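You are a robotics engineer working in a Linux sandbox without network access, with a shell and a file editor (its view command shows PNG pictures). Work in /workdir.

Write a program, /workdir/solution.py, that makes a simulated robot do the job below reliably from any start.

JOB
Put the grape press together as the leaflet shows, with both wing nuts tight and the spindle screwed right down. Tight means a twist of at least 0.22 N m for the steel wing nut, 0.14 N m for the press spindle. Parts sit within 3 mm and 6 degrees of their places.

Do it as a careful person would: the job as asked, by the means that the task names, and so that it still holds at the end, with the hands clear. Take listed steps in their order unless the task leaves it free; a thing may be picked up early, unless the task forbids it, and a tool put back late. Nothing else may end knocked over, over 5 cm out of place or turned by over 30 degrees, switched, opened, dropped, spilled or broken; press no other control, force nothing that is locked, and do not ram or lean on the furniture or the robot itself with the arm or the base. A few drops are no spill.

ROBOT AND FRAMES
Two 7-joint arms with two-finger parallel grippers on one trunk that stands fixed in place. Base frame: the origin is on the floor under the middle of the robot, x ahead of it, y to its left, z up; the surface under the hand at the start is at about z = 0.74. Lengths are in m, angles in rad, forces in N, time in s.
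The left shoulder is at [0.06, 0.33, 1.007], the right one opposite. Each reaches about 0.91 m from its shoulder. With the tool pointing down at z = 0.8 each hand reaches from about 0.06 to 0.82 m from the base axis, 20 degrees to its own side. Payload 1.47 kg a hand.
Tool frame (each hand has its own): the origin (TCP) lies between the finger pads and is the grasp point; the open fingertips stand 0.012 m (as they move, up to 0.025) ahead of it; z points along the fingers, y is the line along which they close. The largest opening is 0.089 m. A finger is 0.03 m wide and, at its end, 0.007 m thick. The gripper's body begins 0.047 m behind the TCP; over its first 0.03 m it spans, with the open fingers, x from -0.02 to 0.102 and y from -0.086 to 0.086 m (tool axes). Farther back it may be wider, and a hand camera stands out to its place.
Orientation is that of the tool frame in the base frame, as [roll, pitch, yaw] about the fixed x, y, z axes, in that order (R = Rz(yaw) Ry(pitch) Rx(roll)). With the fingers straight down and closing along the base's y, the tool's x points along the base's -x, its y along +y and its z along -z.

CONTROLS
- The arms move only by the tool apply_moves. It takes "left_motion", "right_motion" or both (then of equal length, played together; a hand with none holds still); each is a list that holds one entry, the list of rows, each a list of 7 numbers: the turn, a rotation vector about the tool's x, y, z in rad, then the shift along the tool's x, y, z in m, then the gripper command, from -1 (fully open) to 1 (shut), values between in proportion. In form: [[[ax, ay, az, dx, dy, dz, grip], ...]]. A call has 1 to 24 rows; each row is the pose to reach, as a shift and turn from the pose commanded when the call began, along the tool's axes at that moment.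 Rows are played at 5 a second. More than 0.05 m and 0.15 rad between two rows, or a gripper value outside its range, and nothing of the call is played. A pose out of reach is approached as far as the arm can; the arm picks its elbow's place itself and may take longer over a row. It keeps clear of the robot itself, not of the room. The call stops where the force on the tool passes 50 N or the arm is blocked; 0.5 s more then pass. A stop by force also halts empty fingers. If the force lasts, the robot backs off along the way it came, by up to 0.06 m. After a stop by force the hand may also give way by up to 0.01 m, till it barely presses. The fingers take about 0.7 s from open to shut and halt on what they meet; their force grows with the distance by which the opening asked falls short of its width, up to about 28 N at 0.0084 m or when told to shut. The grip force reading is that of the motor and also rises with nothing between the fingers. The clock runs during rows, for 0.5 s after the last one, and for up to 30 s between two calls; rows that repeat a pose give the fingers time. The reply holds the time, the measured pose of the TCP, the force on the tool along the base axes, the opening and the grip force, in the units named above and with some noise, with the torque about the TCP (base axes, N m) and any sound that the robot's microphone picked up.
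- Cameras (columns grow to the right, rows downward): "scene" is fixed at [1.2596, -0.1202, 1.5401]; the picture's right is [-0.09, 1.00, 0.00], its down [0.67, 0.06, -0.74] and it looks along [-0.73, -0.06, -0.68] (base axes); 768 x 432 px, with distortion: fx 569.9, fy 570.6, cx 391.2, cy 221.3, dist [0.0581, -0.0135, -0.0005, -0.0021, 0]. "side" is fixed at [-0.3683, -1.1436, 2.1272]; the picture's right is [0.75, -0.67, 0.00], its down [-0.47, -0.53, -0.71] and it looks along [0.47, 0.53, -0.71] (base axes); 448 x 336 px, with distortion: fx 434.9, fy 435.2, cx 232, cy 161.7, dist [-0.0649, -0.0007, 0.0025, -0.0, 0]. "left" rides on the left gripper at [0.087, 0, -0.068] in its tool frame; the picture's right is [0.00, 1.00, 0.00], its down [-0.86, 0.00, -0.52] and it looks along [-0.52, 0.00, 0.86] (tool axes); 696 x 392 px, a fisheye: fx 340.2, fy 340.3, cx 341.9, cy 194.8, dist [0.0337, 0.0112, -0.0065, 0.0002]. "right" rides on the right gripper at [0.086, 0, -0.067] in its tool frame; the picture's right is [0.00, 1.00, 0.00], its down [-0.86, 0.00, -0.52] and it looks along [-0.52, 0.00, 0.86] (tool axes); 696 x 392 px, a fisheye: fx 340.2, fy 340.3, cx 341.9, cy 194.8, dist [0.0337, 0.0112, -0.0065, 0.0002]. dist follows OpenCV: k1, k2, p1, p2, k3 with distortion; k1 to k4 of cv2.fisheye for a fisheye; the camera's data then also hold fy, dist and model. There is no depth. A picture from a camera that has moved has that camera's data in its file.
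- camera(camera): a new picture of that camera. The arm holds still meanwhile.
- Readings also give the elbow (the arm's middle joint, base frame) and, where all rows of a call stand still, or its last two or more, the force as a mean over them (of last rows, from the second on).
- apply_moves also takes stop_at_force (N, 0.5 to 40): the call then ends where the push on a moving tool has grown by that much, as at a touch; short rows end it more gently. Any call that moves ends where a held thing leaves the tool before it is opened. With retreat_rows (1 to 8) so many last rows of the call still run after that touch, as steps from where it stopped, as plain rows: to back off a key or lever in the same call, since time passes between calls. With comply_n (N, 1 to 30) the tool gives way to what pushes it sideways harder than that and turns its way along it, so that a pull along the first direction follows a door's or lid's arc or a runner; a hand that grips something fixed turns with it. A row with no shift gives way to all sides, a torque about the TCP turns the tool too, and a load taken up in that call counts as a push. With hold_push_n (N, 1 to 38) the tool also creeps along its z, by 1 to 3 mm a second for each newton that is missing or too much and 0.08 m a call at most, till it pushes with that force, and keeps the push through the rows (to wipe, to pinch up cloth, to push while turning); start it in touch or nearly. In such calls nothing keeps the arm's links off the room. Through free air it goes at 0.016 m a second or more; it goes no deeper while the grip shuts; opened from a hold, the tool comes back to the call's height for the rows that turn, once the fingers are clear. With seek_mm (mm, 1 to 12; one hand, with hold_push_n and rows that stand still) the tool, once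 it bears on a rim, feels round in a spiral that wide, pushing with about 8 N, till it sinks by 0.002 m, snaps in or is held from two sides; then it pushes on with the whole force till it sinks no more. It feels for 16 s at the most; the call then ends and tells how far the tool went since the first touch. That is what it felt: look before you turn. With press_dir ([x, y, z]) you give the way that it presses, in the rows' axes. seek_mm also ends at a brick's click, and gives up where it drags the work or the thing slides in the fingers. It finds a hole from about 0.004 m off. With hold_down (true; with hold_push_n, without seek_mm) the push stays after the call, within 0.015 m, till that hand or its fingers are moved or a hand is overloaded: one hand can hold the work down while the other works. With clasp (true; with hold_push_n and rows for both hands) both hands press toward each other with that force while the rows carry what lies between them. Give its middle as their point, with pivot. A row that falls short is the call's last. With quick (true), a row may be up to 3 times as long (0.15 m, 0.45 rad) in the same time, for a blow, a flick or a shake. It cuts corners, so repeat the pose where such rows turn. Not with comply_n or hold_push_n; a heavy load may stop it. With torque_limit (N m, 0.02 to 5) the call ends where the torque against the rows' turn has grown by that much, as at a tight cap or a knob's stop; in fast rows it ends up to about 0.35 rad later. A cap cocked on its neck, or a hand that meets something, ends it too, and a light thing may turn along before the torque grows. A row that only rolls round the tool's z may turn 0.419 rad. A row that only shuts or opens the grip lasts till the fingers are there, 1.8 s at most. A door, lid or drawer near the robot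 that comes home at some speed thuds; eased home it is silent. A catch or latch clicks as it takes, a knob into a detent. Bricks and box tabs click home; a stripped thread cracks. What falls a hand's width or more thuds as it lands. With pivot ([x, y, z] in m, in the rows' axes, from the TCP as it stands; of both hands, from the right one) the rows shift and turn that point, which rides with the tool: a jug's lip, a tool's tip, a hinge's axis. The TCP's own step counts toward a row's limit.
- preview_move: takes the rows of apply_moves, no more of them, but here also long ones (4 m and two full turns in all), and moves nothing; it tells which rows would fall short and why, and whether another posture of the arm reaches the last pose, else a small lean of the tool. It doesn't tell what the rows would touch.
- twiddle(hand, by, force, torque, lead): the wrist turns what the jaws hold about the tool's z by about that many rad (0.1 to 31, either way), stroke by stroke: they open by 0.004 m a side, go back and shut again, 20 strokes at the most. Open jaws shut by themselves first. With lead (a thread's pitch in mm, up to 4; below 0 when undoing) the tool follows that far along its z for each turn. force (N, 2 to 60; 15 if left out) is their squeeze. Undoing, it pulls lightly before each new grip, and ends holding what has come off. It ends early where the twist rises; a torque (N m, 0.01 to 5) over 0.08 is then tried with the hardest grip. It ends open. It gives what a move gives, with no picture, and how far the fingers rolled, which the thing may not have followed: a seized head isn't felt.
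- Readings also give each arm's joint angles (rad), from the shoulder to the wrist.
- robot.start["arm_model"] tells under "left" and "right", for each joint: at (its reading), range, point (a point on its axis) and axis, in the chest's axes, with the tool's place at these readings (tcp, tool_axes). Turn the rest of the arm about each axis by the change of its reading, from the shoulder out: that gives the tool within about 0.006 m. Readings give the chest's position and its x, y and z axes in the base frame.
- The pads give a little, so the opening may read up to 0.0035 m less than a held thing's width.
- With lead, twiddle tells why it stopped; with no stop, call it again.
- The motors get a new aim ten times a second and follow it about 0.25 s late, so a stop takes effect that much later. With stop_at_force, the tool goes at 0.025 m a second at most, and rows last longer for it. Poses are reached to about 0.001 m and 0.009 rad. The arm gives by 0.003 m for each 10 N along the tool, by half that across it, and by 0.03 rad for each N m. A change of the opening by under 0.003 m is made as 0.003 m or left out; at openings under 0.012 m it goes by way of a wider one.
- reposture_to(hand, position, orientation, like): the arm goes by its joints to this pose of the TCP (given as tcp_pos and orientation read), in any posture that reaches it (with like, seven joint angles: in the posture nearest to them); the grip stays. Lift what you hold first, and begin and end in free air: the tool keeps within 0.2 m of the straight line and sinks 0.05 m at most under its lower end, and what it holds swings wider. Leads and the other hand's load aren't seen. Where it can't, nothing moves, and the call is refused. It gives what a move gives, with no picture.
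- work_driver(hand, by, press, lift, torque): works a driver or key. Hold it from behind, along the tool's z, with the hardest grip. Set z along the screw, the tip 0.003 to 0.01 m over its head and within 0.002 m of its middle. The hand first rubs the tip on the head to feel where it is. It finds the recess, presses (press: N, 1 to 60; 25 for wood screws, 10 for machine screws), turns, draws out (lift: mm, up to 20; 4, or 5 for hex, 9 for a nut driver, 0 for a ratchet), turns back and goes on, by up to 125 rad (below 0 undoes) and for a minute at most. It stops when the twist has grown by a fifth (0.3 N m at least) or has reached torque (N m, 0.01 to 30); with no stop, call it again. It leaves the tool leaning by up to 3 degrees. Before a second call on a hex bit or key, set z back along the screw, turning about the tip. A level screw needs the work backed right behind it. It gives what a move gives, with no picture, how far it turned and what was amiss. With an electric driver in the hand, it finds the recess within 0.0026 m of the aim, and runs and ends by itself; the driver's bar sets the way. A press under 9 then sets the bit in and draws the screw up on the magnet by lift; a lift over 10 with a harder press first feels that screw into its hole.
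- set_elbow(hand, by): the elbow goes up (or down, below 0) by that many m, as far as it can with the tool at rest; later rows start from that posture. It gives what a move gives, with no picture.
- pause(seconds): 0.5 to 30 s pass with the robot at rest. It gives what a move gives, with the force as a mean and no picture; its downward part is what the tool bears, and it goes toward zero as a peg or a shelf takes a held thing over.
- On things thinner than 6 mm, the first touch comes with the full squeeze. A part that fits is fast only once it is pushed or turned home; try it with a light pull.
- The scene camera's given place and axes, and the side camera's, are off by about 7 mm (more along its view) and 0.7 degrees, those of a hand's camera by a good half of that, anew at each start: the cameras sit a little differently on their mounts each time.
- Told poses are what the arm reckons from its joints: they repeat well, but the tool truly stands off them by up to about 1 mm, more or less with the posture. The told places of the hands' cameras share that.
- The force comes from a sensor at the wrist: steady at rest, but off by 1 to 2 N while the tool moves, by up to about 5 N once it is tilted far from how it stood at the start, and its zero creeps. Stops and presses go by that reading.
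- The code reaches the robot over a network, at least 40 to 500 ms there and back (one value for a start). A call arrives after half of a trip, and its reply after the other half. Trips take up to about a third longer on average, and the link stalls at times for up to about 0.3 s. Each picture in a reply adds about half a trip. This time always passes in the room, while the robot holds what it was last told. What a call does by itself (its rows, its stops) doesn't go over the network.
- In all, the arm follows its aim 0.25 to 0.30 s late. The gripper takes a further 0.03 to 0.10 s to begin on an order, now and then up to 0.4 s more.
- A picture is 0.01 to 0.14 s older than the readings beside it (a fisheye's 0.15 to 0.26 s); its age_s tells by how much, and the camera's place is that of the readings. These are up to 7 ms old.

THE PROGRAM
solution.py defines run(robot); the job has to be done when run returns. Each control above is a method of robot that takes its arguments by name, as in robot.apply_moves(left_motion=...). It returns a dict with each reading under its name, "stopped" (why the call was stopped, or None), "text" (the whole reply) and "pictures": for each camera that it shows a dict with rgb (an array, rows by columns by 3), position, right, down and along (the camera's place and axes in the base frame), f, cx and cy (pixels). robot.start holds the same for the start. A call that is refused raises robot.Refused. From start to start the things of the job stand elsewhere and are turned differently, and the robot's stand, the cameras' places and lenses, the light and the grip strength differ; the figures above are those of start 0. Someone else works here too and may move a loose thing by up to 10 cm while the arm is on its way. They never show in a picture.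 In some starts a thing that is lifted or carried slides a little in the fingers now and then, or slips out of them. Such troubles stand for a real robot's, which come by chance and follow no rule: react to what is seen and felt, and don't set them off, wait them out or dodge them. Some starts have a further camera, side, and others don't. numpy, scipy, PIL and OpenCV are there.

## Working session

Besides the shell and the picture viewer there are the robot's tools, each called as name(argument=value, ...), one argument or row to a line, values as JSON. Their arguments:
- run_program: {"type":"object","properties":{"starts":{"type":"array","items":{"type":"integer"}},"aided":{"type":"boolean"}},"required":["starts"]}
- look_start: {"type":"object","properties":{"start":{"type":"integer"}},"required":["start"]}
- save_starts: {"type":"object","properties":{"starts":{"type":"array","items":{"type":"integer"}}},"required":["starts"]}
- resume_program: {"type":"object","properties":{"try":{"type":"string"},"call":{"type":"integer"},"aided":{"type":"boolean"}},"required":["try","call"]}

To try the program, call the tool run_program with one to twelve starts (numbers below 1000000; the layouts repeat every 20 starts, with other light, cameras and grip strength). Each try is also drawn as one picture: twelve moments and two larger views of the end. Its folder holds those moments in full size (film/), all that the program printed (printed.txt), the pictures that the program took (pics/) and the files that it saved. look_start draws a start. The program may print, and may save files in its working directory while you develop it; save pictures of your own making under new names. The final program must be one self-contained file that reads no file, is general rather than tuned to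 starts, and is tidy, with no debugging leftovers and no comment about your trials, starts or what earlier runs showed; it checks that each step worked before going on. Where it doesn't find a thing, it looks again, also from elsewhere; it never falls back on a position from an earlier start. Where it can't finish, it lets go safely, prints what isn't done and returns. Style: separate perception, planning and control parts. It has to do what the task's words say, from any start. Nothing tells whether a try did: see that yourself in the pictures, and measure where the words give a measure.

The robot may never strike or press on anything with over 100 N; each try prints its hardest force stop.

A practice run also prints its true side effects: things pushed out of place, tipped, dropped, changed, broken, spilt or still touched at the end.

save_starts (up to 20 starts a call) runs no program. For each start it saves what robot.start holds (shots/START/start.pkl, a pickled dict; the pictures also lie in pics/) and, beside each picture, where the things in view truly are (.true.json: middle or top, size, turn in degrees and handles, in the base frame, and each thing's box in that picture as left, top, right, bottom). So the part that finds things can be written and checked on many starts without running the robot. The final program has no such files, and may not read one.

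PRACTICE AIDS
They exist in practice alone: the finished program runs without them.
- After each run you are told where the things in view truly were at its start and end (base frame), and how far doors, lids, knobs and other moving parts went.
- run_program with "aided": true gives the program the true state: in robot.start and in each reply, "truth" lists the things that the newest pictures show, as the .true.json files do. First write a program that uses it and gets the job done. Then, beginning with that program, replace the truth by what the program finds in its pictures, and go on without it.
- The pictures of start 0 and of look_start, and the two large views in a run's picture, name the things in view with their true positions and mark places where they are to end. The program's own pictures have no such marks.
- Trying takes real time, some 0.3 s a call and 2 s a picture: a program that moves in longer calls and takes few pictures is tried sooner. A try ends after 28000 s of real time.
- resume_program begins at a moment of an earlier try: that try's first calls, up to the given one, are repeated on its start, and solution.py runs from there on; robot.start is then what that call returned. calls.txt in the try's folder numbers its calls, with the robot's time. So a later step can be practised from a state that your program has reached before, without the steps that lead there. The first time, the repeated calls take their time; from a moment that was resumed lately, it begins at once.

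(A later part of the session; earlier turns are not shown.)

```bash
cd /workdir; cat src/p5a_arm.py src/p5b_handling.py
```

```text
# ======================================================================================================================
# Control: moving an arm
# ======================================================================================================================

class Trouble(Exception):
    """A step did not go as planned."""


class Arm:
    """One arm with its hand and camera. aim is the commanded pose of the tool, tool the measured one."""

    def __init__(self, robot, side):
        start = robot.start
        self.robot, self.side = robot, side
        self.kinematics = Kinematics(start["arm_model"][side], pose(start["chest position"], np.array(start["chest axes"]).T))
        self.mount = Mount()
        self.asked_opening = FULL_OPENING
        self.bias, self.pairs = np.zeros(3), []
        self.note(start)
        self.aim = self.tool

    def note(self, reply):
        side = self.side
        self.reading = pose(reply[side + "_tcp_pos"], Rotation.from_euler("xyz", reply[side + "_orientation"]).as_matrix())
        self.tool = pose(self.bias) @ self.reading
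        self.joints = np.array(reply[side + "_joint angles"], float)
        self.roll = self.kinematics.roll(self.joints)
        self.opening = float(reply[side + "_width"])
        self.force = np.array(reply.get(side + "_mean force", reply[side + "_wrist_force"]), float)
        self.torque = np.array(reply[side + "_ft_torque"], float)
        self.stopped = reply["stopped"]
        self.short = any(key.startswith(side + " hand out of reach") for key in reply)
        self.reply = reply

    def play(self, poses, **options):
        """Runs the tool through the poses. Tells whether it got to the end."""
        poses, grip = list(poses), np.clip(1 - 2 * self.asked_opening / FULL_OPENING, -1, 1)
        while poses:
            rows, back = [], inverse(self.aim)
            for step in (back @ entry for entry in poses[:24]):
                rotation = rotation_vector(step)
                if rows and np.linalg.norm(rotation) > 2.9:
                    break
                rows.append([float(value) for value in (*rotation, *step[:3, 3], grip)])
            self.note(self.robot.apply_moves(**{self.side + "_motion": [rows]}, **options))
            if self.stopped or self.short:
                self.aim = self.tool
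                return False
            self.aim, poses = poses[len(rows) - 1], poses[len(rows):]
        return True

    def set_opening(self, opening):
        self.asked_opening = opening
        self.play([self.aim] * 2)

    def reposture(self, goal):
        """Goes to the pose by the joints, into the posture with the elbow up."""
        joints = self.kinematics.solve(goal)
        self.note(self.robot.reposture_to(hand=self.side, position=[float(value) for value in goal[:3, 3]], like=joints.tolist(),
                                          orientation=Rotation.from_matrix(goal[:3, :3]).as_euler("xyz").tolist()))
        self.aim = self.tool

    def look(self):
        """Takes a picture. The camera's place is the finest reading of the tool's pose, so aim is set by it."""
        picture = self.robot.camera(camera=self.side)["pictures"][self.side]
        told = told_place(picture)
        self.pairs.append((self.reading, told))
        self.aim = self.tool = told @ inverse(self.camera_on_tool())
        return View(picture, self.mount, self.tool, placed(finger_screens(self.opening), self.tool))

    def camera_on_tool(self):
        """The camera's told place in the tool's frame, set apart from the steady bias of the tool's readings."""
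        slopes = np.concatenate([np.c_[tool[:3, :3], np.eye(3)] for tool, _ in self.pairs] + [np.eye(6)[3:] * 0.5])
        offsets = np.concatenate([(camera - tool)[:3, 3] for tool, camera in self.pairs] + [np.zeros(3)])
        place, self.bias = np.linalg.lstsq(slopes, offsets, rcond=None)[0].reshape(2, 3)
        return pose(place, Rotation.from_matrix([tool[:3, :3].T @ camera[:3, :3] for tool, camera in self.pairs]).mean().as_matrix())


# ======================================================================================================================
# Control: looking, taking, carrying, setting down and screwing
# ======================================================================================================================

TOUCH = 5.0                 # the force at which a guarded move stops
CLEAR = 0.028               # how far the hand rises to come clear of a grip
STROKE_END = 1.25           # the wrist's roll at which a screwing stroke ends
ALOFT = TABLE + 0.34        # the tool's height at which the arm may go by its joints


class Hands:
    """Both arms, one at work at a time. Its load is not in the scene, and has its pose in the tool's frame."""

    def __init__(self, arms, scene):
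        self.arms, self.scene, self.planner = arms, scene, Planner(arms, scene)
        self.arm, self.load, self.grip = arms[0], None, None

    @staticmethod
    def parking(arm):
        return facing((0.4, math.copysign(0.55, arm.kinematics.shoulder[1]), ALOFT), math.pi)

    def make_ready(self):
        for arm in self.arms:
            arm.reposture(self.parking(arm))

    def park(self):
        """Takes the hand up and aside, and sets the arm into its plain posture."""
        arm = self.arm
        if arm.tool[2, 3] < ALOFT - 0.01:
            aloft = arm.kinematics.drawn_in(facing((*arm.tool[:2, 3], ALOFT), heading_of(arm.tool)))
            if not self.move(self.planner.way(arm, aloft, self.load)) and arm.tool[2, 3] < ALOFT - 0.08:
                raise Trouble("the %s arm does not come up" % arm.side)
        arm.reposture(self.parking(arm))

    def use(self, arm):
        if arm is not self.arm:
            self.park()
        self.arm = arm

    def over(self, tool, rise):
        return self.arm.kinematics.drawn_in(shift(z=rise) @ tool)

    def move(self, poses, **options):
        """Runs the tool through the poses, and notices a load that slips out. Tells whether it got to the end."""
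        through = self.arm.play(poses, **options)
        if self.load and ("left the tool" in (self.arm.stopped or "") or self.arm.opening < 0.4 * self.grip.width):
            raise Trouble("the %s slipped out of the fingers" % self.unload().kind.name)
        return through

    def travel(self, goal):
        """Goes to a pose over whatever is in the way; by way of the parking place if the arm has twisted itself."""
        arm = self.arm
        if arm.kinematics.cramped(arm.joints) or (abs(arm.joints[2]) > 1.1 and not self.load):
            note("    re-park", arm.side, arm.joints)
            self.park()
        if not self.move(self.planner.way(arm, goal, self.load) + [goal] * 2):
            raise Trouble("the %s arm did not get through" % arm.side)

    def free(self):
        """Puts down what the hand holds, and takes it up from wherever a move has left it."""
        arm = self.arm
        if self.load:
            spot = self.planner.parking_spot(arm, self.load.kind, self.grip)
            return self.let_go() if spot is None else self.set_down(spot)
        if arm.asked_opening == 0:
            arm.set_opening(max(arm.opening + 2 * GAP, 0.02))
        if arm.tool[2, 3] < TABLE + 0.25:
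            arm.play(between(arm.aim, self.over(arm.aim, CLEAR)), stop_at_force=3 * TOUCH)

    def look(self):
        view = self.arm.look()
        view.screens += placed(self.load.kind.solids, view.tool @ self.load.frame) if self.load else []
        return view

    def look_at(self, target, distance, heading, floor):
        self.travel(self.planner.viewpoint(self.arm, target, distance, heading, floor, self.load))
        return self.look()

    def look_around(self, target, arm=None):
        """Three views of a point from close by."""
        self.use(arm or self.arms[int(np.argmax(self.planner.slack(target)))])
        if not self.load:
            self.arm.asked_opening = FULL_OPENING
        ahead = self.arm.kinematics.bearing(target) + math.pi
        return [self.look_at(target, 0.24, ahead + swing, 0.12) for swing in (-2.1, 0, 2.1)]

    def sweep(self, offset):
        """Views of the whole table, from over the tallest thing on it."""
        views = []
        for arm, rows in zip(self.arms, ((0.42, 0.2, -0.02), (-0.54, -0.32, -0.1))):
            self.use(arm)
            arm.asked_opening, swing = FULL_OPENING, math.copysign(math.pi / 2, arm.kinematics.shoulder[1])
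            for index, (heading, x) in enumerate(((math.pi + swing, 0.56), (math.pi, 0.62), (math.pi - swing, 0.56))):
                views += [self.look_at(np.array([x, y, TABLE]) + offset, 0.39, heading, 0.28) for y in rows[::(-1) ** index]]
        return views

    def come_down(self, tool, slow):
        """Goes straight down to the pose, slowly for the last stretch. Gives how far above it a touch stopped the hand."""
        top = max(self.arm.aim[2, 3] - tool[2, 3] - 0.01, slow)
        rises = np.r_[np.arange(top, slow + 0.002, -0.01), np.linspace(slow, 0, 1 + math.ceil(slow / 0.0025)), 0]
        poses = [self.arm.aim] + [self.over(tool, rise) if rise > CLEAR else shift(z=rise) @ tool for rise in rises]
        self.move([step for start, end in zip(poses, poses[1:]) for step in between(start, end)], stop_at_force=TOUCH)
        return self.arm.tool[2, 3] - tool[2, 3]

    def pinch(self, tool, grip, name):
        """Comes down to a grip and shuts the fingers on it."""
        arm = self.arm
        gap = self.come_down(tool, 0.012)
        if gap < 0.003:
            if arm.stopped:
                self.move([shift(z=0.0015) @ arm.aim])
            arm.set_opening(0.0)
        note("    pinch gap %.4f width %.4f" % (gap, arm.opening), arm.force)
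        if gap >= 0.003 or not grip.least < arm.opening < grip.width + 0.003:
            self.planner.spent.append(tool)
            raise Trouble("the fingers did not get hold of the " + name)

    def grasp(self, move):
        """Looks at the thing from over it, and grips it."""
        thing, grip = move.thing, move.grip
        self.use(move.arm)
        self.arm.asked_opening = grip.opening
        self.travel(self.over(thing.frame @ move.turn @ grip.tool, HOVER))
        rating, frame = find_closely(self.scene, self.look(), thing)
        note("  take", thing.kind.name, self.arm.side, "grip", grip in thing.kind.grips and thing.kind.grips.index(grip), "cost %.1f rating %.2f" % (move.cost, rating), "moved", 1000 * (frame - thing.frame)[:3, 3], "t", self.arm.reply["time"], "j3 %.1f" % self.arm.joints[2], "call", self.arm.robot.n)
        if rating < FAINT:
            self.planner.spent.append(thing.frame @ move.turn @ grip.tool)
            raise Trouble("the %s is not where it was" % thing.kind.name)
        thing.frame = frame
        self.pinch(frame @ move.turn @ grip.tool, grip, thing.kind.name)
        self.scene.things.remove(thing)
        self.load, self.grip, thing.frame = thing, grip, inverse(grip.tool)

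    def take(self, move):
        self.grasp(move)
        self.move([self.over(self.arm.aim, CLEAR)])

    def pluck(self, move):
        """Draws a thing up out of its neighbours, gently since it may be caught there, and puts it down in the open."""
        self.grasp(move)
        start = self.arm.aim
        rise = self.planner.obstacles().lift(start @ self.load.frame, self.load.kind.bounds[None], 0.015)
        if not self.move(between(start, self.over(start, max(rise, CLEAR)), 0.01), stop_at_force=2 * TOUCH):
            self.planner.spent += [start] * 2
            self.come_down(start, 0.01)
            self.let_go()
            raise Trouble("the %s is caught" % move.thing.kind.name)
        self.set_down(move.goal)

    def unload(self):
        thing, self.load = self.load, None
        thing.frame = self.arm.tool @ thing.frame
        self.scene.things.append(thing)
        return thing

    def let_go(self):
        """Opens the fingers and draws them back: along themselves, where they grip the thing from its side."""
        arm = self.arm
        self.unload()
        arm.set_opening(self.grip.opening)
        away = [arm.aim @ shift(z=-0.04)] if self.grip.tool[2, 2] > -0.8 else [self.over(arm.aim, rise) for rise in (CLEAR / 2, HOVER)]
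        self.move(away + away[-1:])

    def hold_over(self, goal, rise):
        self.travel(self.over(goal @ inverse(self.load.frame), rise))
        return self.see_load()

    def see_load(self):
        """Sees how the load sits in the fingers. Gives the view."""
        view = self.arm.look()
        support, frame = find_in_hand(view, self.load.kind, self.load.frame)
        note("    in hand %.2f" % support, 1000 * (frame - inverse(self.grip.tool))[:3, 3], rotation_vector(frame @ self.grip.tool))
        if support > 0.4:
            self.load.frame = frame
        view.screens += placed(self.load.kind.solids, view.tool @ self.load.frame)
        return view

    def set_down(self, goal):
        """Puts the load on the table."""
        canted = goal @ self.grip.cant if goal[2, 2] > 0.9 else goal
        self.hold_over(canted, 0.03)
        gap = self.come_down(shift(z=-0.0015) @ canted @ inverse(self.load.frame), 0.008)
        note("    set down gap %.4f" % gap, self.arm.force)
        thing = self.load
        self.planner.spent.append(canted @ self.grip.tool)
        self.let_go()
        thing.frame, thing.seen_close = goal, thing.seen_close and not thing.kind.shiny

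    def insert(self, goal, seat):
        """Puts the load into its seat, feeling for the opening where it catches."""
        arm, base = self.arm, self.scene.base
        place = inverse(base.frame) @ goal
        for enough in (0.65, 0.45, 0.45):
            view = self.hold_over(base.frame @ place, seat.rise)
            frame, support = self.scene.refine([base], [view], (0.002, 0.002, 0.0003, 0, 0, 0.005))[0]
            note("    base %.2f" % support, 1000 * (frame - base.frame)[:3, 3])
            if support < enough or apart(frame, base.frame) > 0.0035:
                follow_carriers(self.scene, self.look_around(base.middle, arm), base.middle, [base])
                continue
            self.scene.move(base, shift(z=TABLE - frame[2, 3]) @ frame)
            tool = shift(z=-0.001) @ frame @ place @ inverse(self.load.frame)
            gap, seated = self.come_down(tool, seat.mouth + 0.004), max(seat.mouth / 2, 0.004)
            note("    lowered gap %.4f" % gap, arm.force)
            if seated < gap < seat.mouth + 0.005:
                self.move([arm.aim] * 2, hold_push_n=TOUCH, seek_mm=seat.seek_mm, press_dir=(-arm.aim[2, :3]).tolist())
                arm.aim, gap = arm.tool, arm.tool[2, 3] - tool[2, 3]
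                if gap > 0.002:
                    gap = self.come_down(shift(z=-gap) @ arm.tool, min(gap, seat.mouth))
                note("    sought gap %.4f" % gap, arm.force)
            if gap <= seated:
                return self.let_go()
            self.move([self.over(arm.aim, 0.01)])
        raise Trouble("the %s does not go into its place" % self.load.kind.name)

    def drag(self, drag):
        """Draws a thing along under the shut fingertips."""
        self.use(drag.arm)
        arm, start = self.arm, drag.start
        arm.asked_opening = 0.0
        self.travel(self.over(start, HOVER))
        self.planner.spent.append(start)
        gap = self.come_down(shift(z=-0.004) @ start, 0.012)
        note("  drag", drag.thing.kind.name, drag.way, "gap %.4f" % gap, arm.force)
        if arm.stopped and gap < 0.01:
            self.move(between(arm.aim, pose(drag.way) @ arm.aim, 0.005), hold_push_n=0.8 * TOUCH, press_dir=(-arm.aim[2, :3]).tolist())
            arm.aim, drag.thing.frame = arm.tool, pose(drag.way) @ drag.thing.frame
        self.move([self.over(arm.aim, rise) for rise in (0.003, CLEAR)])

    def wind_back(self, seat):
        """Readies the arm that is to screw the seat's part. Gives the tool's pose for its first stroke."""
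        arm, tool = self.planner.winding(seat.thing.frame, seat.thread.grip)
        if tool is None:
            raise Trouble("no arm reaches the " + seat.kind.name)
        self.use(arm)
        arm.asked_opening = seat.thread.grip.opening
        return tool

    def screw(self, seat, tool):
        """Turns the seat's part down its thread, half a turn at a time, till it is tight or should long have been."""
        arm, thread = self.arm, seat.thread
        if self.come_down(tool, 0.012) > 0.004:
            raise Trouble("the fingers do not get down to the " + seat.kind.name)
        for _ in range(6 + math.ceil(2 * thread.travel / thread.pitch)):
            force, torque = arm.force, arm.torque
            arm.set_opening(0.0)
            self.check_hold(seat)
            if not seat.started:
                tool = self.start_thread(seat, tool)
            angle = max(STROKE_END - arm.roll, 0.5)
            rows = math.ceil(angle / (0.4 if seat.height > 2 * thread.pitch else 0.14))
            pressed = tool @ shift(z=thread.pitch * angle / (2 * math.pi) + 0.0003)
            through = not seat.tight and self.move([pressed @ turn(Z, angle * row / rows) for row in range(rows + 1)], torque_limit=0.1)
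            note("    stroke h %.4f w %.4f" % (seat.height, arm.opening), arm.force - force, arm.torque - torque, "j7 %.2f" % arm.roll, through)
            seat.tight = not through and self.tighten(thread.twist, torque)
            rolled = wrap(rotation_vector(inverse(tool) @ arm.aim)[2] - angle / 2) + angle / 2
            sink = min(thread.pitch * rolled / (2 * math.pi), seat.height)
            seat.height -= sink
            side = np.clip(0.00007 * (arm.force - force) * (1, 1, 0), -0.001, 0.001) if through and angle > 2 else np.zeros(3)
            arm.set_opening(thread.opening)
            if seat.tight:
                return
            back = math.pi if arm.roll - math.pi > -2.2 else 0.0
            tool = pose(side - Z * sink) @ tool @ turn(Z, rolled - back)
            self.move(arm.aim @ turn(Z, -back * row / 8) for row in range(1, 9))
            arm.asked_opening = thread.grip.opening
            self.move([tool] * 2)
        seat.started = False

    def check_hold(self, seat):
        if abs(self.arm.opening - seat.thread.grip.width) > 0.003:
            raise Trouble("the fingers have no hold of the " + seat.kind.name)

    def start_thread(self, seat, tool):
        """Lifts a part that has slid past the start of its thread, and lowers it gently till it bears. Gives the tool's pose there."""
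        self.move(between(tool, shift(z=seat.thread.travel + 0.006) @ tool, 0.001), stop_at_force=0.6 * TOUCH)
        gap = self.come_down(tool, max(self.arm.tool[2, 3] - tool[2, 3], 0.001))
        note("    start thread gap %.4f" % gap, self.arm.force)
        self.check_hold(seat)
        seat.started, seat.height = True, np.clip(gap, 0, seat.thread.travel)
        return shift(z=gap) @ tool

    def tighten(self, twist, zero):
        """Turns on in small steps till the twist is reached, or the wrist has to wind back. Tells which."""
        arm = self.arm
        self.move([arm.aim] * 2)
        while True:
            lack = twist - float((zero - arm.torque) @ arm.aim[:3, 2])
            note("      twist %.2f j7 %.2f w %.4f" % (twist - lack, arm.roll, arm.opening))
            if lack <= 0 or arm.roll > STROKE_END + 0.9:
                return lack <= 0
            if not self.move([arm.aim @ turn(Z, np.clip(lack / 2, 0.03, 0.1))] * 3):
                raise Trouble("the wrist does not turn on")
```

```bash
cd /workdir; cat src/p0_head.py src/p2_models.py
```

```text
"""Assembles the grape press in the leaflet's order: plate, staves, hoop, collars, yoke, wing nuts, spindle.

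The file has five parts: geometry, models of the things, perception, planning and control; the job's steps come last.
"""
import itertools
import math

import cv2
import numpy as np
from scipy.optimize import least_squares
from scipy.spatial import cKDTree
from scipy.spatial.transform import Rotation


# ======================================================================================================================
# Models: the hand, and the things of the job (in metres; each thing stands on z = 0 of its own frame)
# ======================================================================================================================

TABLE = 0.74
UPRIGHT = np.eye(4)
GREY, WARM, RED = range(3)
FULL_OPENING = 0.0888
GAP = 0.0045                # between a pad and a thing, while the hand comes and goes

POST_Y = 0.106
POST_TIP = 0.1725
POST_SHOULDER = 0.11
POCKET_RADIUS = 0.058
POCKET_MOUTH = 0.0487
BASE_FLOOR = 0.03
STAVE_HEIGHT = 0.085
HOOP_SKIRT = 0.013
COLLAR_HEIGHT = 0.03
YOKE_HEIGHT = 0.016
HUB_HEIGHT = 0.022
SLOTS = [shift(x, y, 0.014) for x in (-0.048, 0, 0.048) for y in (-0.03, 0.03)]


def fingertip(opening):
    """How far the fingertips stand ahead of the TCP: the fingers swing on links."""
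    return -0.03 + math.sqrt(0.055 ** 2 - (opening / 2 - 0.0089) ** 2)


def hand_boxes(opening, tip):
    """The hand as boxes in the tool's frame, each as its lowest and its highest corner."""
    half = opening / 2
    finger = np.array([((-0.015, half, tip - 0.04), (0.015, half + 0.007, tip)),
                       ((-0.012, half, tip - 0.04), (0.012, half + 0.013, tip - 0.01)),
                       ((-0.018, half, -0.06), (0.018, half + 0.021, tip - 0.035)),
                       ((-0.012, half, -0.08), (0.012, half + 0.047, tip - 0.062))])
    body = np.array([((-0.02, -0.052, -0.07), (0.02, 0.052, -0.047)),
                     ((-0.039, -0.052, -0.16), (0.039, 0.052, -0.07)),
                     ((-0.054, -0.018, -0.125), (0, 0.018, -0.083)),
                     ((0.03, -0.016, -0.135), (0.09, 0.016, -0.09)),
                     ((0.074, -0.016, -0.105), (0.112, 0.016, -0.06)),
                     ((-0.046, -0.046, -0.29), (0.046, 0.046, -0.16))])
    return np.concatenate([finger, np.sort(finger * (1, -1, 1), 1), body])


def finger_screens(opening):
    """What the fingers hide from the hand's own camera, with a margin."""
    boxes = hand_boxes(opening, fingertip(opening))[:9] + np.array([[-0.001], [0.001]])
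    return [box(*corners.T) for corners in boxes]


class Grip:
    """A way to hold a thing: the tool's pose in the thing's frame.

    The pads close along closing on the point, which lies bite behind the fingertips and aside from their middle.
    The fingers point along toward, swung by lean about the closing line, away from the camera's side.
    cant is how the thing is to be tipped when this grip stands it on the table, to keep the pads off the top.
    The fingers hold it if they halt at least or wider.
    """

    def __init__(self, point, closing, toward, width, bite, lean=0.0, aside=0.0, cost=0.0, cant=None, gap=GAP):
        axes = np.c_[np.cross(closing, toward), closing, toward] @ turned(-Y * lean)
        self.tool = pose(point, axes) @ shift(-aside, 0, bite - fingertip(width))
        self.width, self.cost, self.opening = width, cost, width + 2 * gap
        self.cant = np.eye(4) if cant is None else cant
        self.least = max(width - 0.003, 0.4 * width)
        self.boxes = hand_boxes(self.opening, fingertip(width))


class Kind:
    """A sort of thing: its solids and hue, the turns that leave it alike, its grips, and the ways it rests on a table.

    A thing that rolls is gripped alike however it has rolled. The highlights on a shiny one pass for edges.
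    """

    def __init__(self, name, solids, hue, symmetry=1, grips=(), rests=(UPRIGHT,), step=0.004, reversible=False, rolls=False, shiny=False):
        self.name, self.solids, self.hue, self.step, self.reversible = name, solids, hue, step, reversible
        self.symmetry, self.grips, self.rests, self.rolls, self.shiny = symmetry, list(grips), list(rests), rolls, shiny
        points = np.concatenate([solid.skin(step) for solid in solids])
        self.skin = points[np.unique(np.round(points / (0.7 * step)), axis=0, return_index=True)[1]]
        self.bounds = np.array([points.min(0), points.max(0)])
        self.middle = self.bounds.mean(0)
        self.radius = float(np.linalg.norm(points - self.middle, axis=1).max())
        self.girth = float(np.linalg.norm((points - self.middle)[:, :2], axis=1).max())
        self.turns = [turn(Z, 2 * math.pi * index / symmetry) for index in range(symmetry)]
        if reversible:
            self.turns += [like @ pose(2 * self.middle) @ turn(X, math.pi) for like in self.turns]
        self.core = few(self.skin + 0.002 * unit(self.middle - self.skin), 30)
        self.sketches = {}

    def sketch(self, eye):
        """Some points on the edges that show from about this eye, and their directions."""
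        key = tuple(np.round(5 * unit(eye - self.middle)))
        if key not in self.sketches:
            points, along, _ = visible_edges(self.solids, self.middle + 0.3 * unit(np.array(key)), self.step * 0.75)
            self.sketches[key] = few(points, 40 + int(400 * self.radius)), few(along, 40 + int(400 * self.radius))
        return self.sketches[key]

    def sides(self, frame):
        """The turns that bring each like side of a thing in this pose to the hand. They take the roll out of one that lies."""
        x, y, z = frame[2, :3]
        if not self.rolls or abs(z) > 0.7:
            return self.turns
        return [turn(Z, math.atan2(y, x) - math.pi / 2) @ like for like in self.turns if abs(like[0, 0]) > 0.999]

    def ups(self):
        """The thing's own directions that point up when it rests on a table without being overturned."""
        return np.array([(rest @ like)[2, :3] for rest in self.rests for like in self.turns if rest[2, 2] > -0.1])

    def distance(self, first, second):
        """How far the thing's farthest corner is apart in two poses."""
        corners = self.bounds[CORNERS, np.arange(3)]
        return min(np.linalg.norm(carry(first, corners) - carry(second @ like, corners), axis=1).max() for like in self.turns)

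    def resting_turns(self, step, rests=None):
        """Rotations, about so many radians apart, in which the thing rests on a table."""
        spans = [(rest, 2 * math.pi / (self.symmetry if rest[2, 2] > 0.9 else 1 + self.reversible)) for rest in rests or self.rests]
        return [turned(Z * yaw) @ rest[:3, :3] for rest, span in spans
                for yaw in np.linspace(0, span, math.ceil(span / step - 1e-6), endpoint=False)]

    def all_turns(self, arc):
        """Rotations that leave no point of the thing farther than about arc from the next one."""
        step, span = min(arc / self.radius, 0.5), 2 * math.pi / self.symmetry
        spins = np.linspace(0, span, math.ceil(span / max(min(arc / self.girth, 0.5), 0.27)), endpoint=False)
        return [turned(Z * yaw) @ turned(X * tilt) @ turned(Z * spin)
                for tilt in np.arange(0, math.pi / (1 + self.reversible) + step / 2, step)
                for yaw in np.linspace(0, 2 * math.pi, 1 + int(2 * math.pi * abs(math.sin(tilt)) / step), endpoint=False) for spin in spins]


def lying(height, dip=0.0):
    return shift(z=height) @ turn(X, math.pi / 2 + dip)


def twelve_sides(apothem):
    angles = np.arange(12) * math.pi / 6
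    return np.c_[np.cos(angles), np.sin(angles)] * apothem / math.cos(math.pi / 12)


def base_solids():
    """The base's x points away from the spout."""
    solids = [Prism(twelve_sides(outer), BASE_FLOOR, POCKET_MOUTH, bore=inner / outer, lines="th")
              for inner, outer in ((0.0485, 0.0515), (0.0645, 0.0675))]
    wedge = [(0.0545, -0.001), (0.0645, -0.0037), (0.0645, 0.0037), (0.0545, 0.001)]
    solids += [Prism(wedge, BASE_FLOOR, POCKET_MOUTH, turn(Z, index * math.pi / 6), lines="t") for index in range(12)]
    solids += [Cylinder(0.094, BASE_FLOOR, 0.0425, bore=0.0896, lines="thf"), Cylinder(0.094, 0.014, BASE_FLOOR, lines="b"),
               Cylinder(0.08, 0, 0.014, lines=""), box((-0.118, -0.09), 0.011, (0.02, 0.036), lines="t")]
    for side in (1, -1):
        solids += [box(0.014, (side * 0.09, side * 0.12), (0.014, 0.031), lines="t"),
                   Cylinder(0.0078, 0.031, POST_SHOULDER, shift(y=side * POST_Y), lines="ts"),
                   Cylinder(0.0036, POST_SHOULDER, POST_TIP, shift(y=side * POST_Y), lines="ts")]
    return solids


def rack_solids():
    """A board with two rows of slots, between rails and blocks."""
    solids = [box(0.075, 0.05, (0, 0.012))]
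    for side in (1, -1):
        solids += [box(0.066, (side * y - 0.0024, side * y + 0.0024), (0.012, 0.034), lines="tb") for y in (0.0204, 0.0396)]
        solids += [box(xs, (side * 0.0228, side * 0.0372), (0.012, 0.034), lines="t")
                   for xs in ((-0.066, -0.062), (-0.034, -0.014), (0.014, 0.034), (0.062, 0.066))]
    return solids


def yoke_solids():
    solids = [Cylinder(0.0175, 0, HUB_HEIGHT, bore=0.0065)]
    for side in (1, -1):
        solids += [box((side * 0.013, side * 0.098), 0.011, (0, YOKE_HEIGHT), lines="tb"),
                   Cylinder(0.014, 0, YOKE_HEIGHT, shift(side * POST_Y), bore=0.005)]
    return solids


def nut_solids():
    wing = np.array([(8, 2), (21.5, 9.1), (24.4, 14.8), (23.9, 22.6), (18.1, 25.7), (11.1, 21.3), (7.4, 12.6)]) / 1000
    return [Cylinder(0.009, 0, 0.0125, bore=0.0049)] + [
        Prism(wing, -0.002, 0.002, turn(Z, angle) @ turn(X, math.pi / 2), lines="tb") for angle in (0, math.pi)]


def leaflet_solids():
    """A slanted sheet on a card, with its panels' frames, and rings that stand for its drawings."""
    slant = shift(z=0.004) @ turn(Y, -1.05)
    solids = [Prism([(0.004, 0), (0.18, 0), (0.145, 0.245)], -0.19, 0.19, turn(X, math.pi / 2), lines=""),
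              box((0, 0.19), 0.21, (0, 0.003), lines=""), box((0, 0.3), 0.21, (-0.003, 0), slant, "t"),
              box((0.091, 0.18), 0.2, (0.0005, 0.0006), slant, "t")]
    drawings = [*itertools.product((0.125, 0.207), (0.148, 0.048, -0.052, -0.152)), (0.04, 0.15), (0.042, 0.022), (0.045, -0.128)]
    return solids + [Cylinder(0.022, 0.0005, 0.0006, slant @ shift(*spot), bore=0.012, lines="th") for spot in drawings]


def from_above(point, closing, width, bite, leans, cost=0.0):
    return [Grip(point, closing, -Z, width, bite, lean, cost=cost + 2 * abs(lean)) for lean in leans]


def from_side(point, width, bite, leans=(0.0,), closing=X, cost=0.0):
    """Grips from above on a lying thing."""
    return [Grip(point, side * closing, np.cross(closing, Z), width, bite, lean, 0.02 * lean, cost + 2 * abs(lean))
            for lean in leans for side in (1, -1)]


def for_raising(point, width, bite, aside, closing=X, edge=0.0, tip=0.0):
    """Slanted grips on a lying thing, by a corner of the pads. They stand it up, tipped about an edge of its foot if need be."""
    cant = shift(y=-edge) @ turn(X, tip) @ shift(y=edge)
    return [Grip(point, side * closing, np.cross(closing, Z), width, bite, -side * 0.8, side * aside, 1 - 0.5 * side, cant) for side in (1, -1)]


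def on_neck(height, depth, lean, cost, tilt=0.0):
    """Grips on the lying spindle's neck. The pads reach lowest at that height along it, so deep under its axis.

    lean swings the fingers toward its tip, tilt turns them about it.
    """
    closing, toward = turned(Z * tilt) @ X, turned(Z * tilt) @ -Y
    return [Grip(Z * height + toward * depth, side * closing, toward, 0.02, 0.0, -side * lean, -side * np.sign(lean) * 0.015, cost - 0.5 * side * lean)
            for side in (1, -1)]


LEANS = (0.0, -0.2, 0.2, -0.4, 0.4, -0.6)

BASE = Kind("base", base_solids(), RED)
LEAFLET = Kind("leaflet", leaflet_solids(), GREY, step=0.012)
STAND = Kind("stand", [box(0.03, 0.03, (0, 0.01)), Cylinder(0.016, 0.01, 0.075, bore=0.008, lines="tsh")], WARM, 4)
RACK = Kind("rack", rack_solids(), WARM, 2, step=0.005)

STAVE_GRIPS = from_above((0, 0, 0.079), Y, 0.01, 0.007, LEANS) + from_above((0, 0, 0.079), X, 0.024, 0.007, LEANS, 2.0)
STAVE = Kind("stave", [box(0.012, 0.005, (0, STAVE_HEIGHT))], WARM, 2,
             STAVE_GRIPS + for_raising((0, 0, 0.07), 0.024, 0.002, -0.0125) + for_raising((0, 0, 0.07), 0.01, 0.006, -0.009, Y)
             + from_side((0, 0, 0.0425), 0.024, 0.0035, cost=1.0) + from_side((0, 0, 0.068), 0.024, 0.0035, cost=1.5)
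             + from_side((0, 0, 0.0425), 0.01, 0.005, closing=Y, cost=1.0),
             [UPRIGHT, lying(0.005), lying(0.012) @ turn(Z, math.pi / 2)], reversible=True)
FULL_RACK = Kind("rack of staves", RACK.solids + [solid for slot in SLOTS for solid in placed(STAVE.solids, slot)], WARM, 2)

PLATE_GRIPS = from_above((0, 0, 0.054), Y, 0.023, 0.012, LEANS)
PLATE = Kind("plate", [Cylinder(0.047, 0, 0.012), Cylinder(0.0215, 0.012, 0.016, lines="t"),
                       Cylinder(0.0115, 0.016, 0.066, lines="ts")], WARM, 24, PLATE_GRIPS,
             [UPRIGHT, lying(0.0459, 0.58)], rolls=True)

HOOP_GRIPS = from_above((0, 0.0625, 0.01), Y, 0.016, 0.0075, (0.0,))
HOOP = Kind("hoop", [Cylinder(0.0705, HOOP_SKIRT, 0.016, bore=0.0558, lines="thf"),
                     Cylinder(0.0705, 0, HOOP_SKIRT, bore=0.067, lines="bs")], GREY, 24, HOOP_GRIPS)

COLLAR_GRIPS = from_above((0, 0, 0.02), Y, 0.022, 0.008, LEANS)
COLLAR = Kind("collar", [Cylinder(0.011, 0, COLLAR_HEIGHT, bore=0.005)], WARM, 24,
              COLLAR_GRIPS + for_raising((0, 0, 0.0235), 0.022, 0.006, -0.009, edge=0.011, tip=0.16)
              + from_side((0, 0, 0.015), 0.022, 0.005, LEANS[:5], cost=1.0),
              [UPRIGHT, lying(0.011)], reversible=True, rolls=True)

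YOKE_GRIPS = [Grip((0, 0, 0.011), Y, -Z, 0.035, 0.007), Grip((0, 0, 0.013), Y, -Z, 0.035, 0.006, cost=1.0, gap=0.0025)]
YOKE = Kind("yoke", yoke_solids(), RED, 2, YOKE_GRIPS)

WING_GRIP = Grip((0, 0, 0.021), Y, -Z, 0.004, 0.003)
NUT = Kind("wing nut", nut_solids(), GREY, 2,
           [WING_GRIP] + from_above((0, 0, 0.018), X, 0.049, 0.004, (0.0, -0.3, 0.3), 1.0)
           + for_raising((0, 0, 0.017), 0.049, 0.0055, -0.0098, edge=0.009, tip=0.3)
           + from_side((0, 0, 0.017), 0.049, 0.0045, (0.0, -0.25, 0.25, -0.49, 0.49))
           + [Grip((0, 0, 0.012), side * Z, -Y, 0.023, 0.0055, lean, cost=1.5) for side in (1, -1) for lean in (0.0, -0.15, 0.15)],
           [UPRIGHT, lying(0.009), lying(0.0138, 0.49)] + [lying(0.009) @ turn(Z, roll) for roll in (-0.29, 0.29)], 0.003)

HANDLE_GRIP = Grip((0, 0, 0.092), Y, -Z, 0.014, 0.005)
SPINDLE_GRIPS = on_neck(0.061, 0.0085, 0.85, 1.0)
SPINDLE = Kind("spindle", [Cylinder(0.0042, 0, 0.058, lines="bs"), Cylinder(0.01, 0.058, 0.084, lines="bs"),
                           box(0.026, 0.007, (0.084, 0.097))], GREY, 2,
               SPINDLE_GRIPS + on_neck(0.064, 0.0075, 0.0, 0.0) + on_neck(0.071, 0.0085, 0.35, 0.7) + on_neck(0.051, 0.0085, -0.35, 0.7)
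               + on_neck(0.063, 0.0085, -0.85, 2.5) + on_neck(0.064, 0.0045, 0.0, 1.5, 0.2) + on_neck(0.064, 0.0045, 0.0, 1.5, -0.2),
               [lying(0.01)], rolls=True, shiny=True)

FINGERTIPS = Grip((0, 0, 0), Y, -Z, 0.0, 0.0, gap=0.0)


class Thread:
    """How a thing is screwed: by which grip, how far the fingers open to pass it, its pitch, its way down, its last twist."""

    def __init__(self, grip, opening, pitch, travel, twist):
        self.grip, self.opening, self.pitch, self.travel, self.twist = grip, opening, pitch, travel, twist


class Seat:
    """A place in the press, as a pose in the base's frame, and how a thing is put there.

    The thing is brought to drop over its place. On the way it is looked at from rise higher, and may catch up to mouth higher;
    the opening is then felt for within seek_mm. On a thread, height is how far it has yet to go down, and started tells
    that the thread has taken it.
    """

    def __init__(self, kind, place, grips, rise, mouth, drop=0.0, thread=None, seek_mm=2):
        self.kind, self.place, self.grips, self.rise, self.mouth, self.drop = kind, place, grips, rise, mouth, drop
        self.thread, self.seek_mm = thread, seek_mm
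        self.thing, self.height, self.started, self.tight, self.done = None, 0.0, False, False, False

    def holds(self, offset, higher=0.0):
        """Whether a thing with this pose in the place's frame sits in the seat, or at most so much higher."""
        for like in self.kind.turns:
            frame = offset @ like
            x, y, z = carry(frame, self.kind.middle) - self.kind.middle
            if (math.hypot(x, y) < 0.003 and (-0.006 if self.thread else -0.004) < z < 0.004 + higher and frame[2, 2] > math.cos(0.1)
                    and (self.thread or abs(yaw_of(frame)) < 0.14)):
                return True
        return False

    def reckon(self, seen):
        """Sets height by the one that is seen. A thing not yet turned stands on the thread's start, or has slid right past it."""
        if not self.started:
            self.started = seen > self.thread.travel / 2
            seen = self.thread.travel * self.started
        self.height = float(np.clip(seen, 0, self.thread.travel))


def leaflet_steps():
    """The seats of each step; those of one step may be filled in any order. The first six pockets lie away from the spout."""
    pockets = [Seat(STAVE, turn(Z, angle) @ shift(POCKET_RADIUS, 0, BASE_FLOOR) @ turn(Z, math.pi / 2), STAVE_GRIPS, 0.1, 0.019)
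               for angle in np.radians(np.arange(-75, 285, 30))]
    posts = [shift(y=side * POST_Y) for side in (1, -1)]
    yoke = POST_SHOULDER + COLLAR_HEIGHT
    stud, hub = Thread(WING_GRIP, 0.06, 0.00125, 0.008, 0.33), Thread(HANDLE_GRIP, 0.064, 0.0025, 0.011, 0.2)
    return [[Seat(PLATE, shift(z=BASE_FLOOR), PLATE_GRIPS, 0.04, 0.019)], pockets[:6], pockets[6:],
            [Seat(HOOP, shift(z=BASE_FLOOR + STAVE_HEIGHT - HOOP_SKIRT), HOOP_GRIPS, 0.03, 0.006, 0.011)],
            [Seat(COLLAR, post @ shift(z=POST_SHOULDER), COLLAR_GRIPS, 0.078, POST_TIP - POST_SHOULDER) for post in posts],
            [Seat(YOKE, shift(z=yoke) @ turn(Z, math.pi / 2), YOKE_GRIPS, 0.048, POST_TIP - yoke)],
            [Seat(NUT, post @ shift(z=yoke + YOKE_HEIGHT), [WING_GRIP], 0.028, 0.0085, stud.travel, stud) for post in posts],
            [Seat(SPINDLE, shift(z=yoke + HUB_HEIGHT - 0.058), SPINDLE_GRIPS, 0.054, 0.044, 0.018, hub, 4)]]
```

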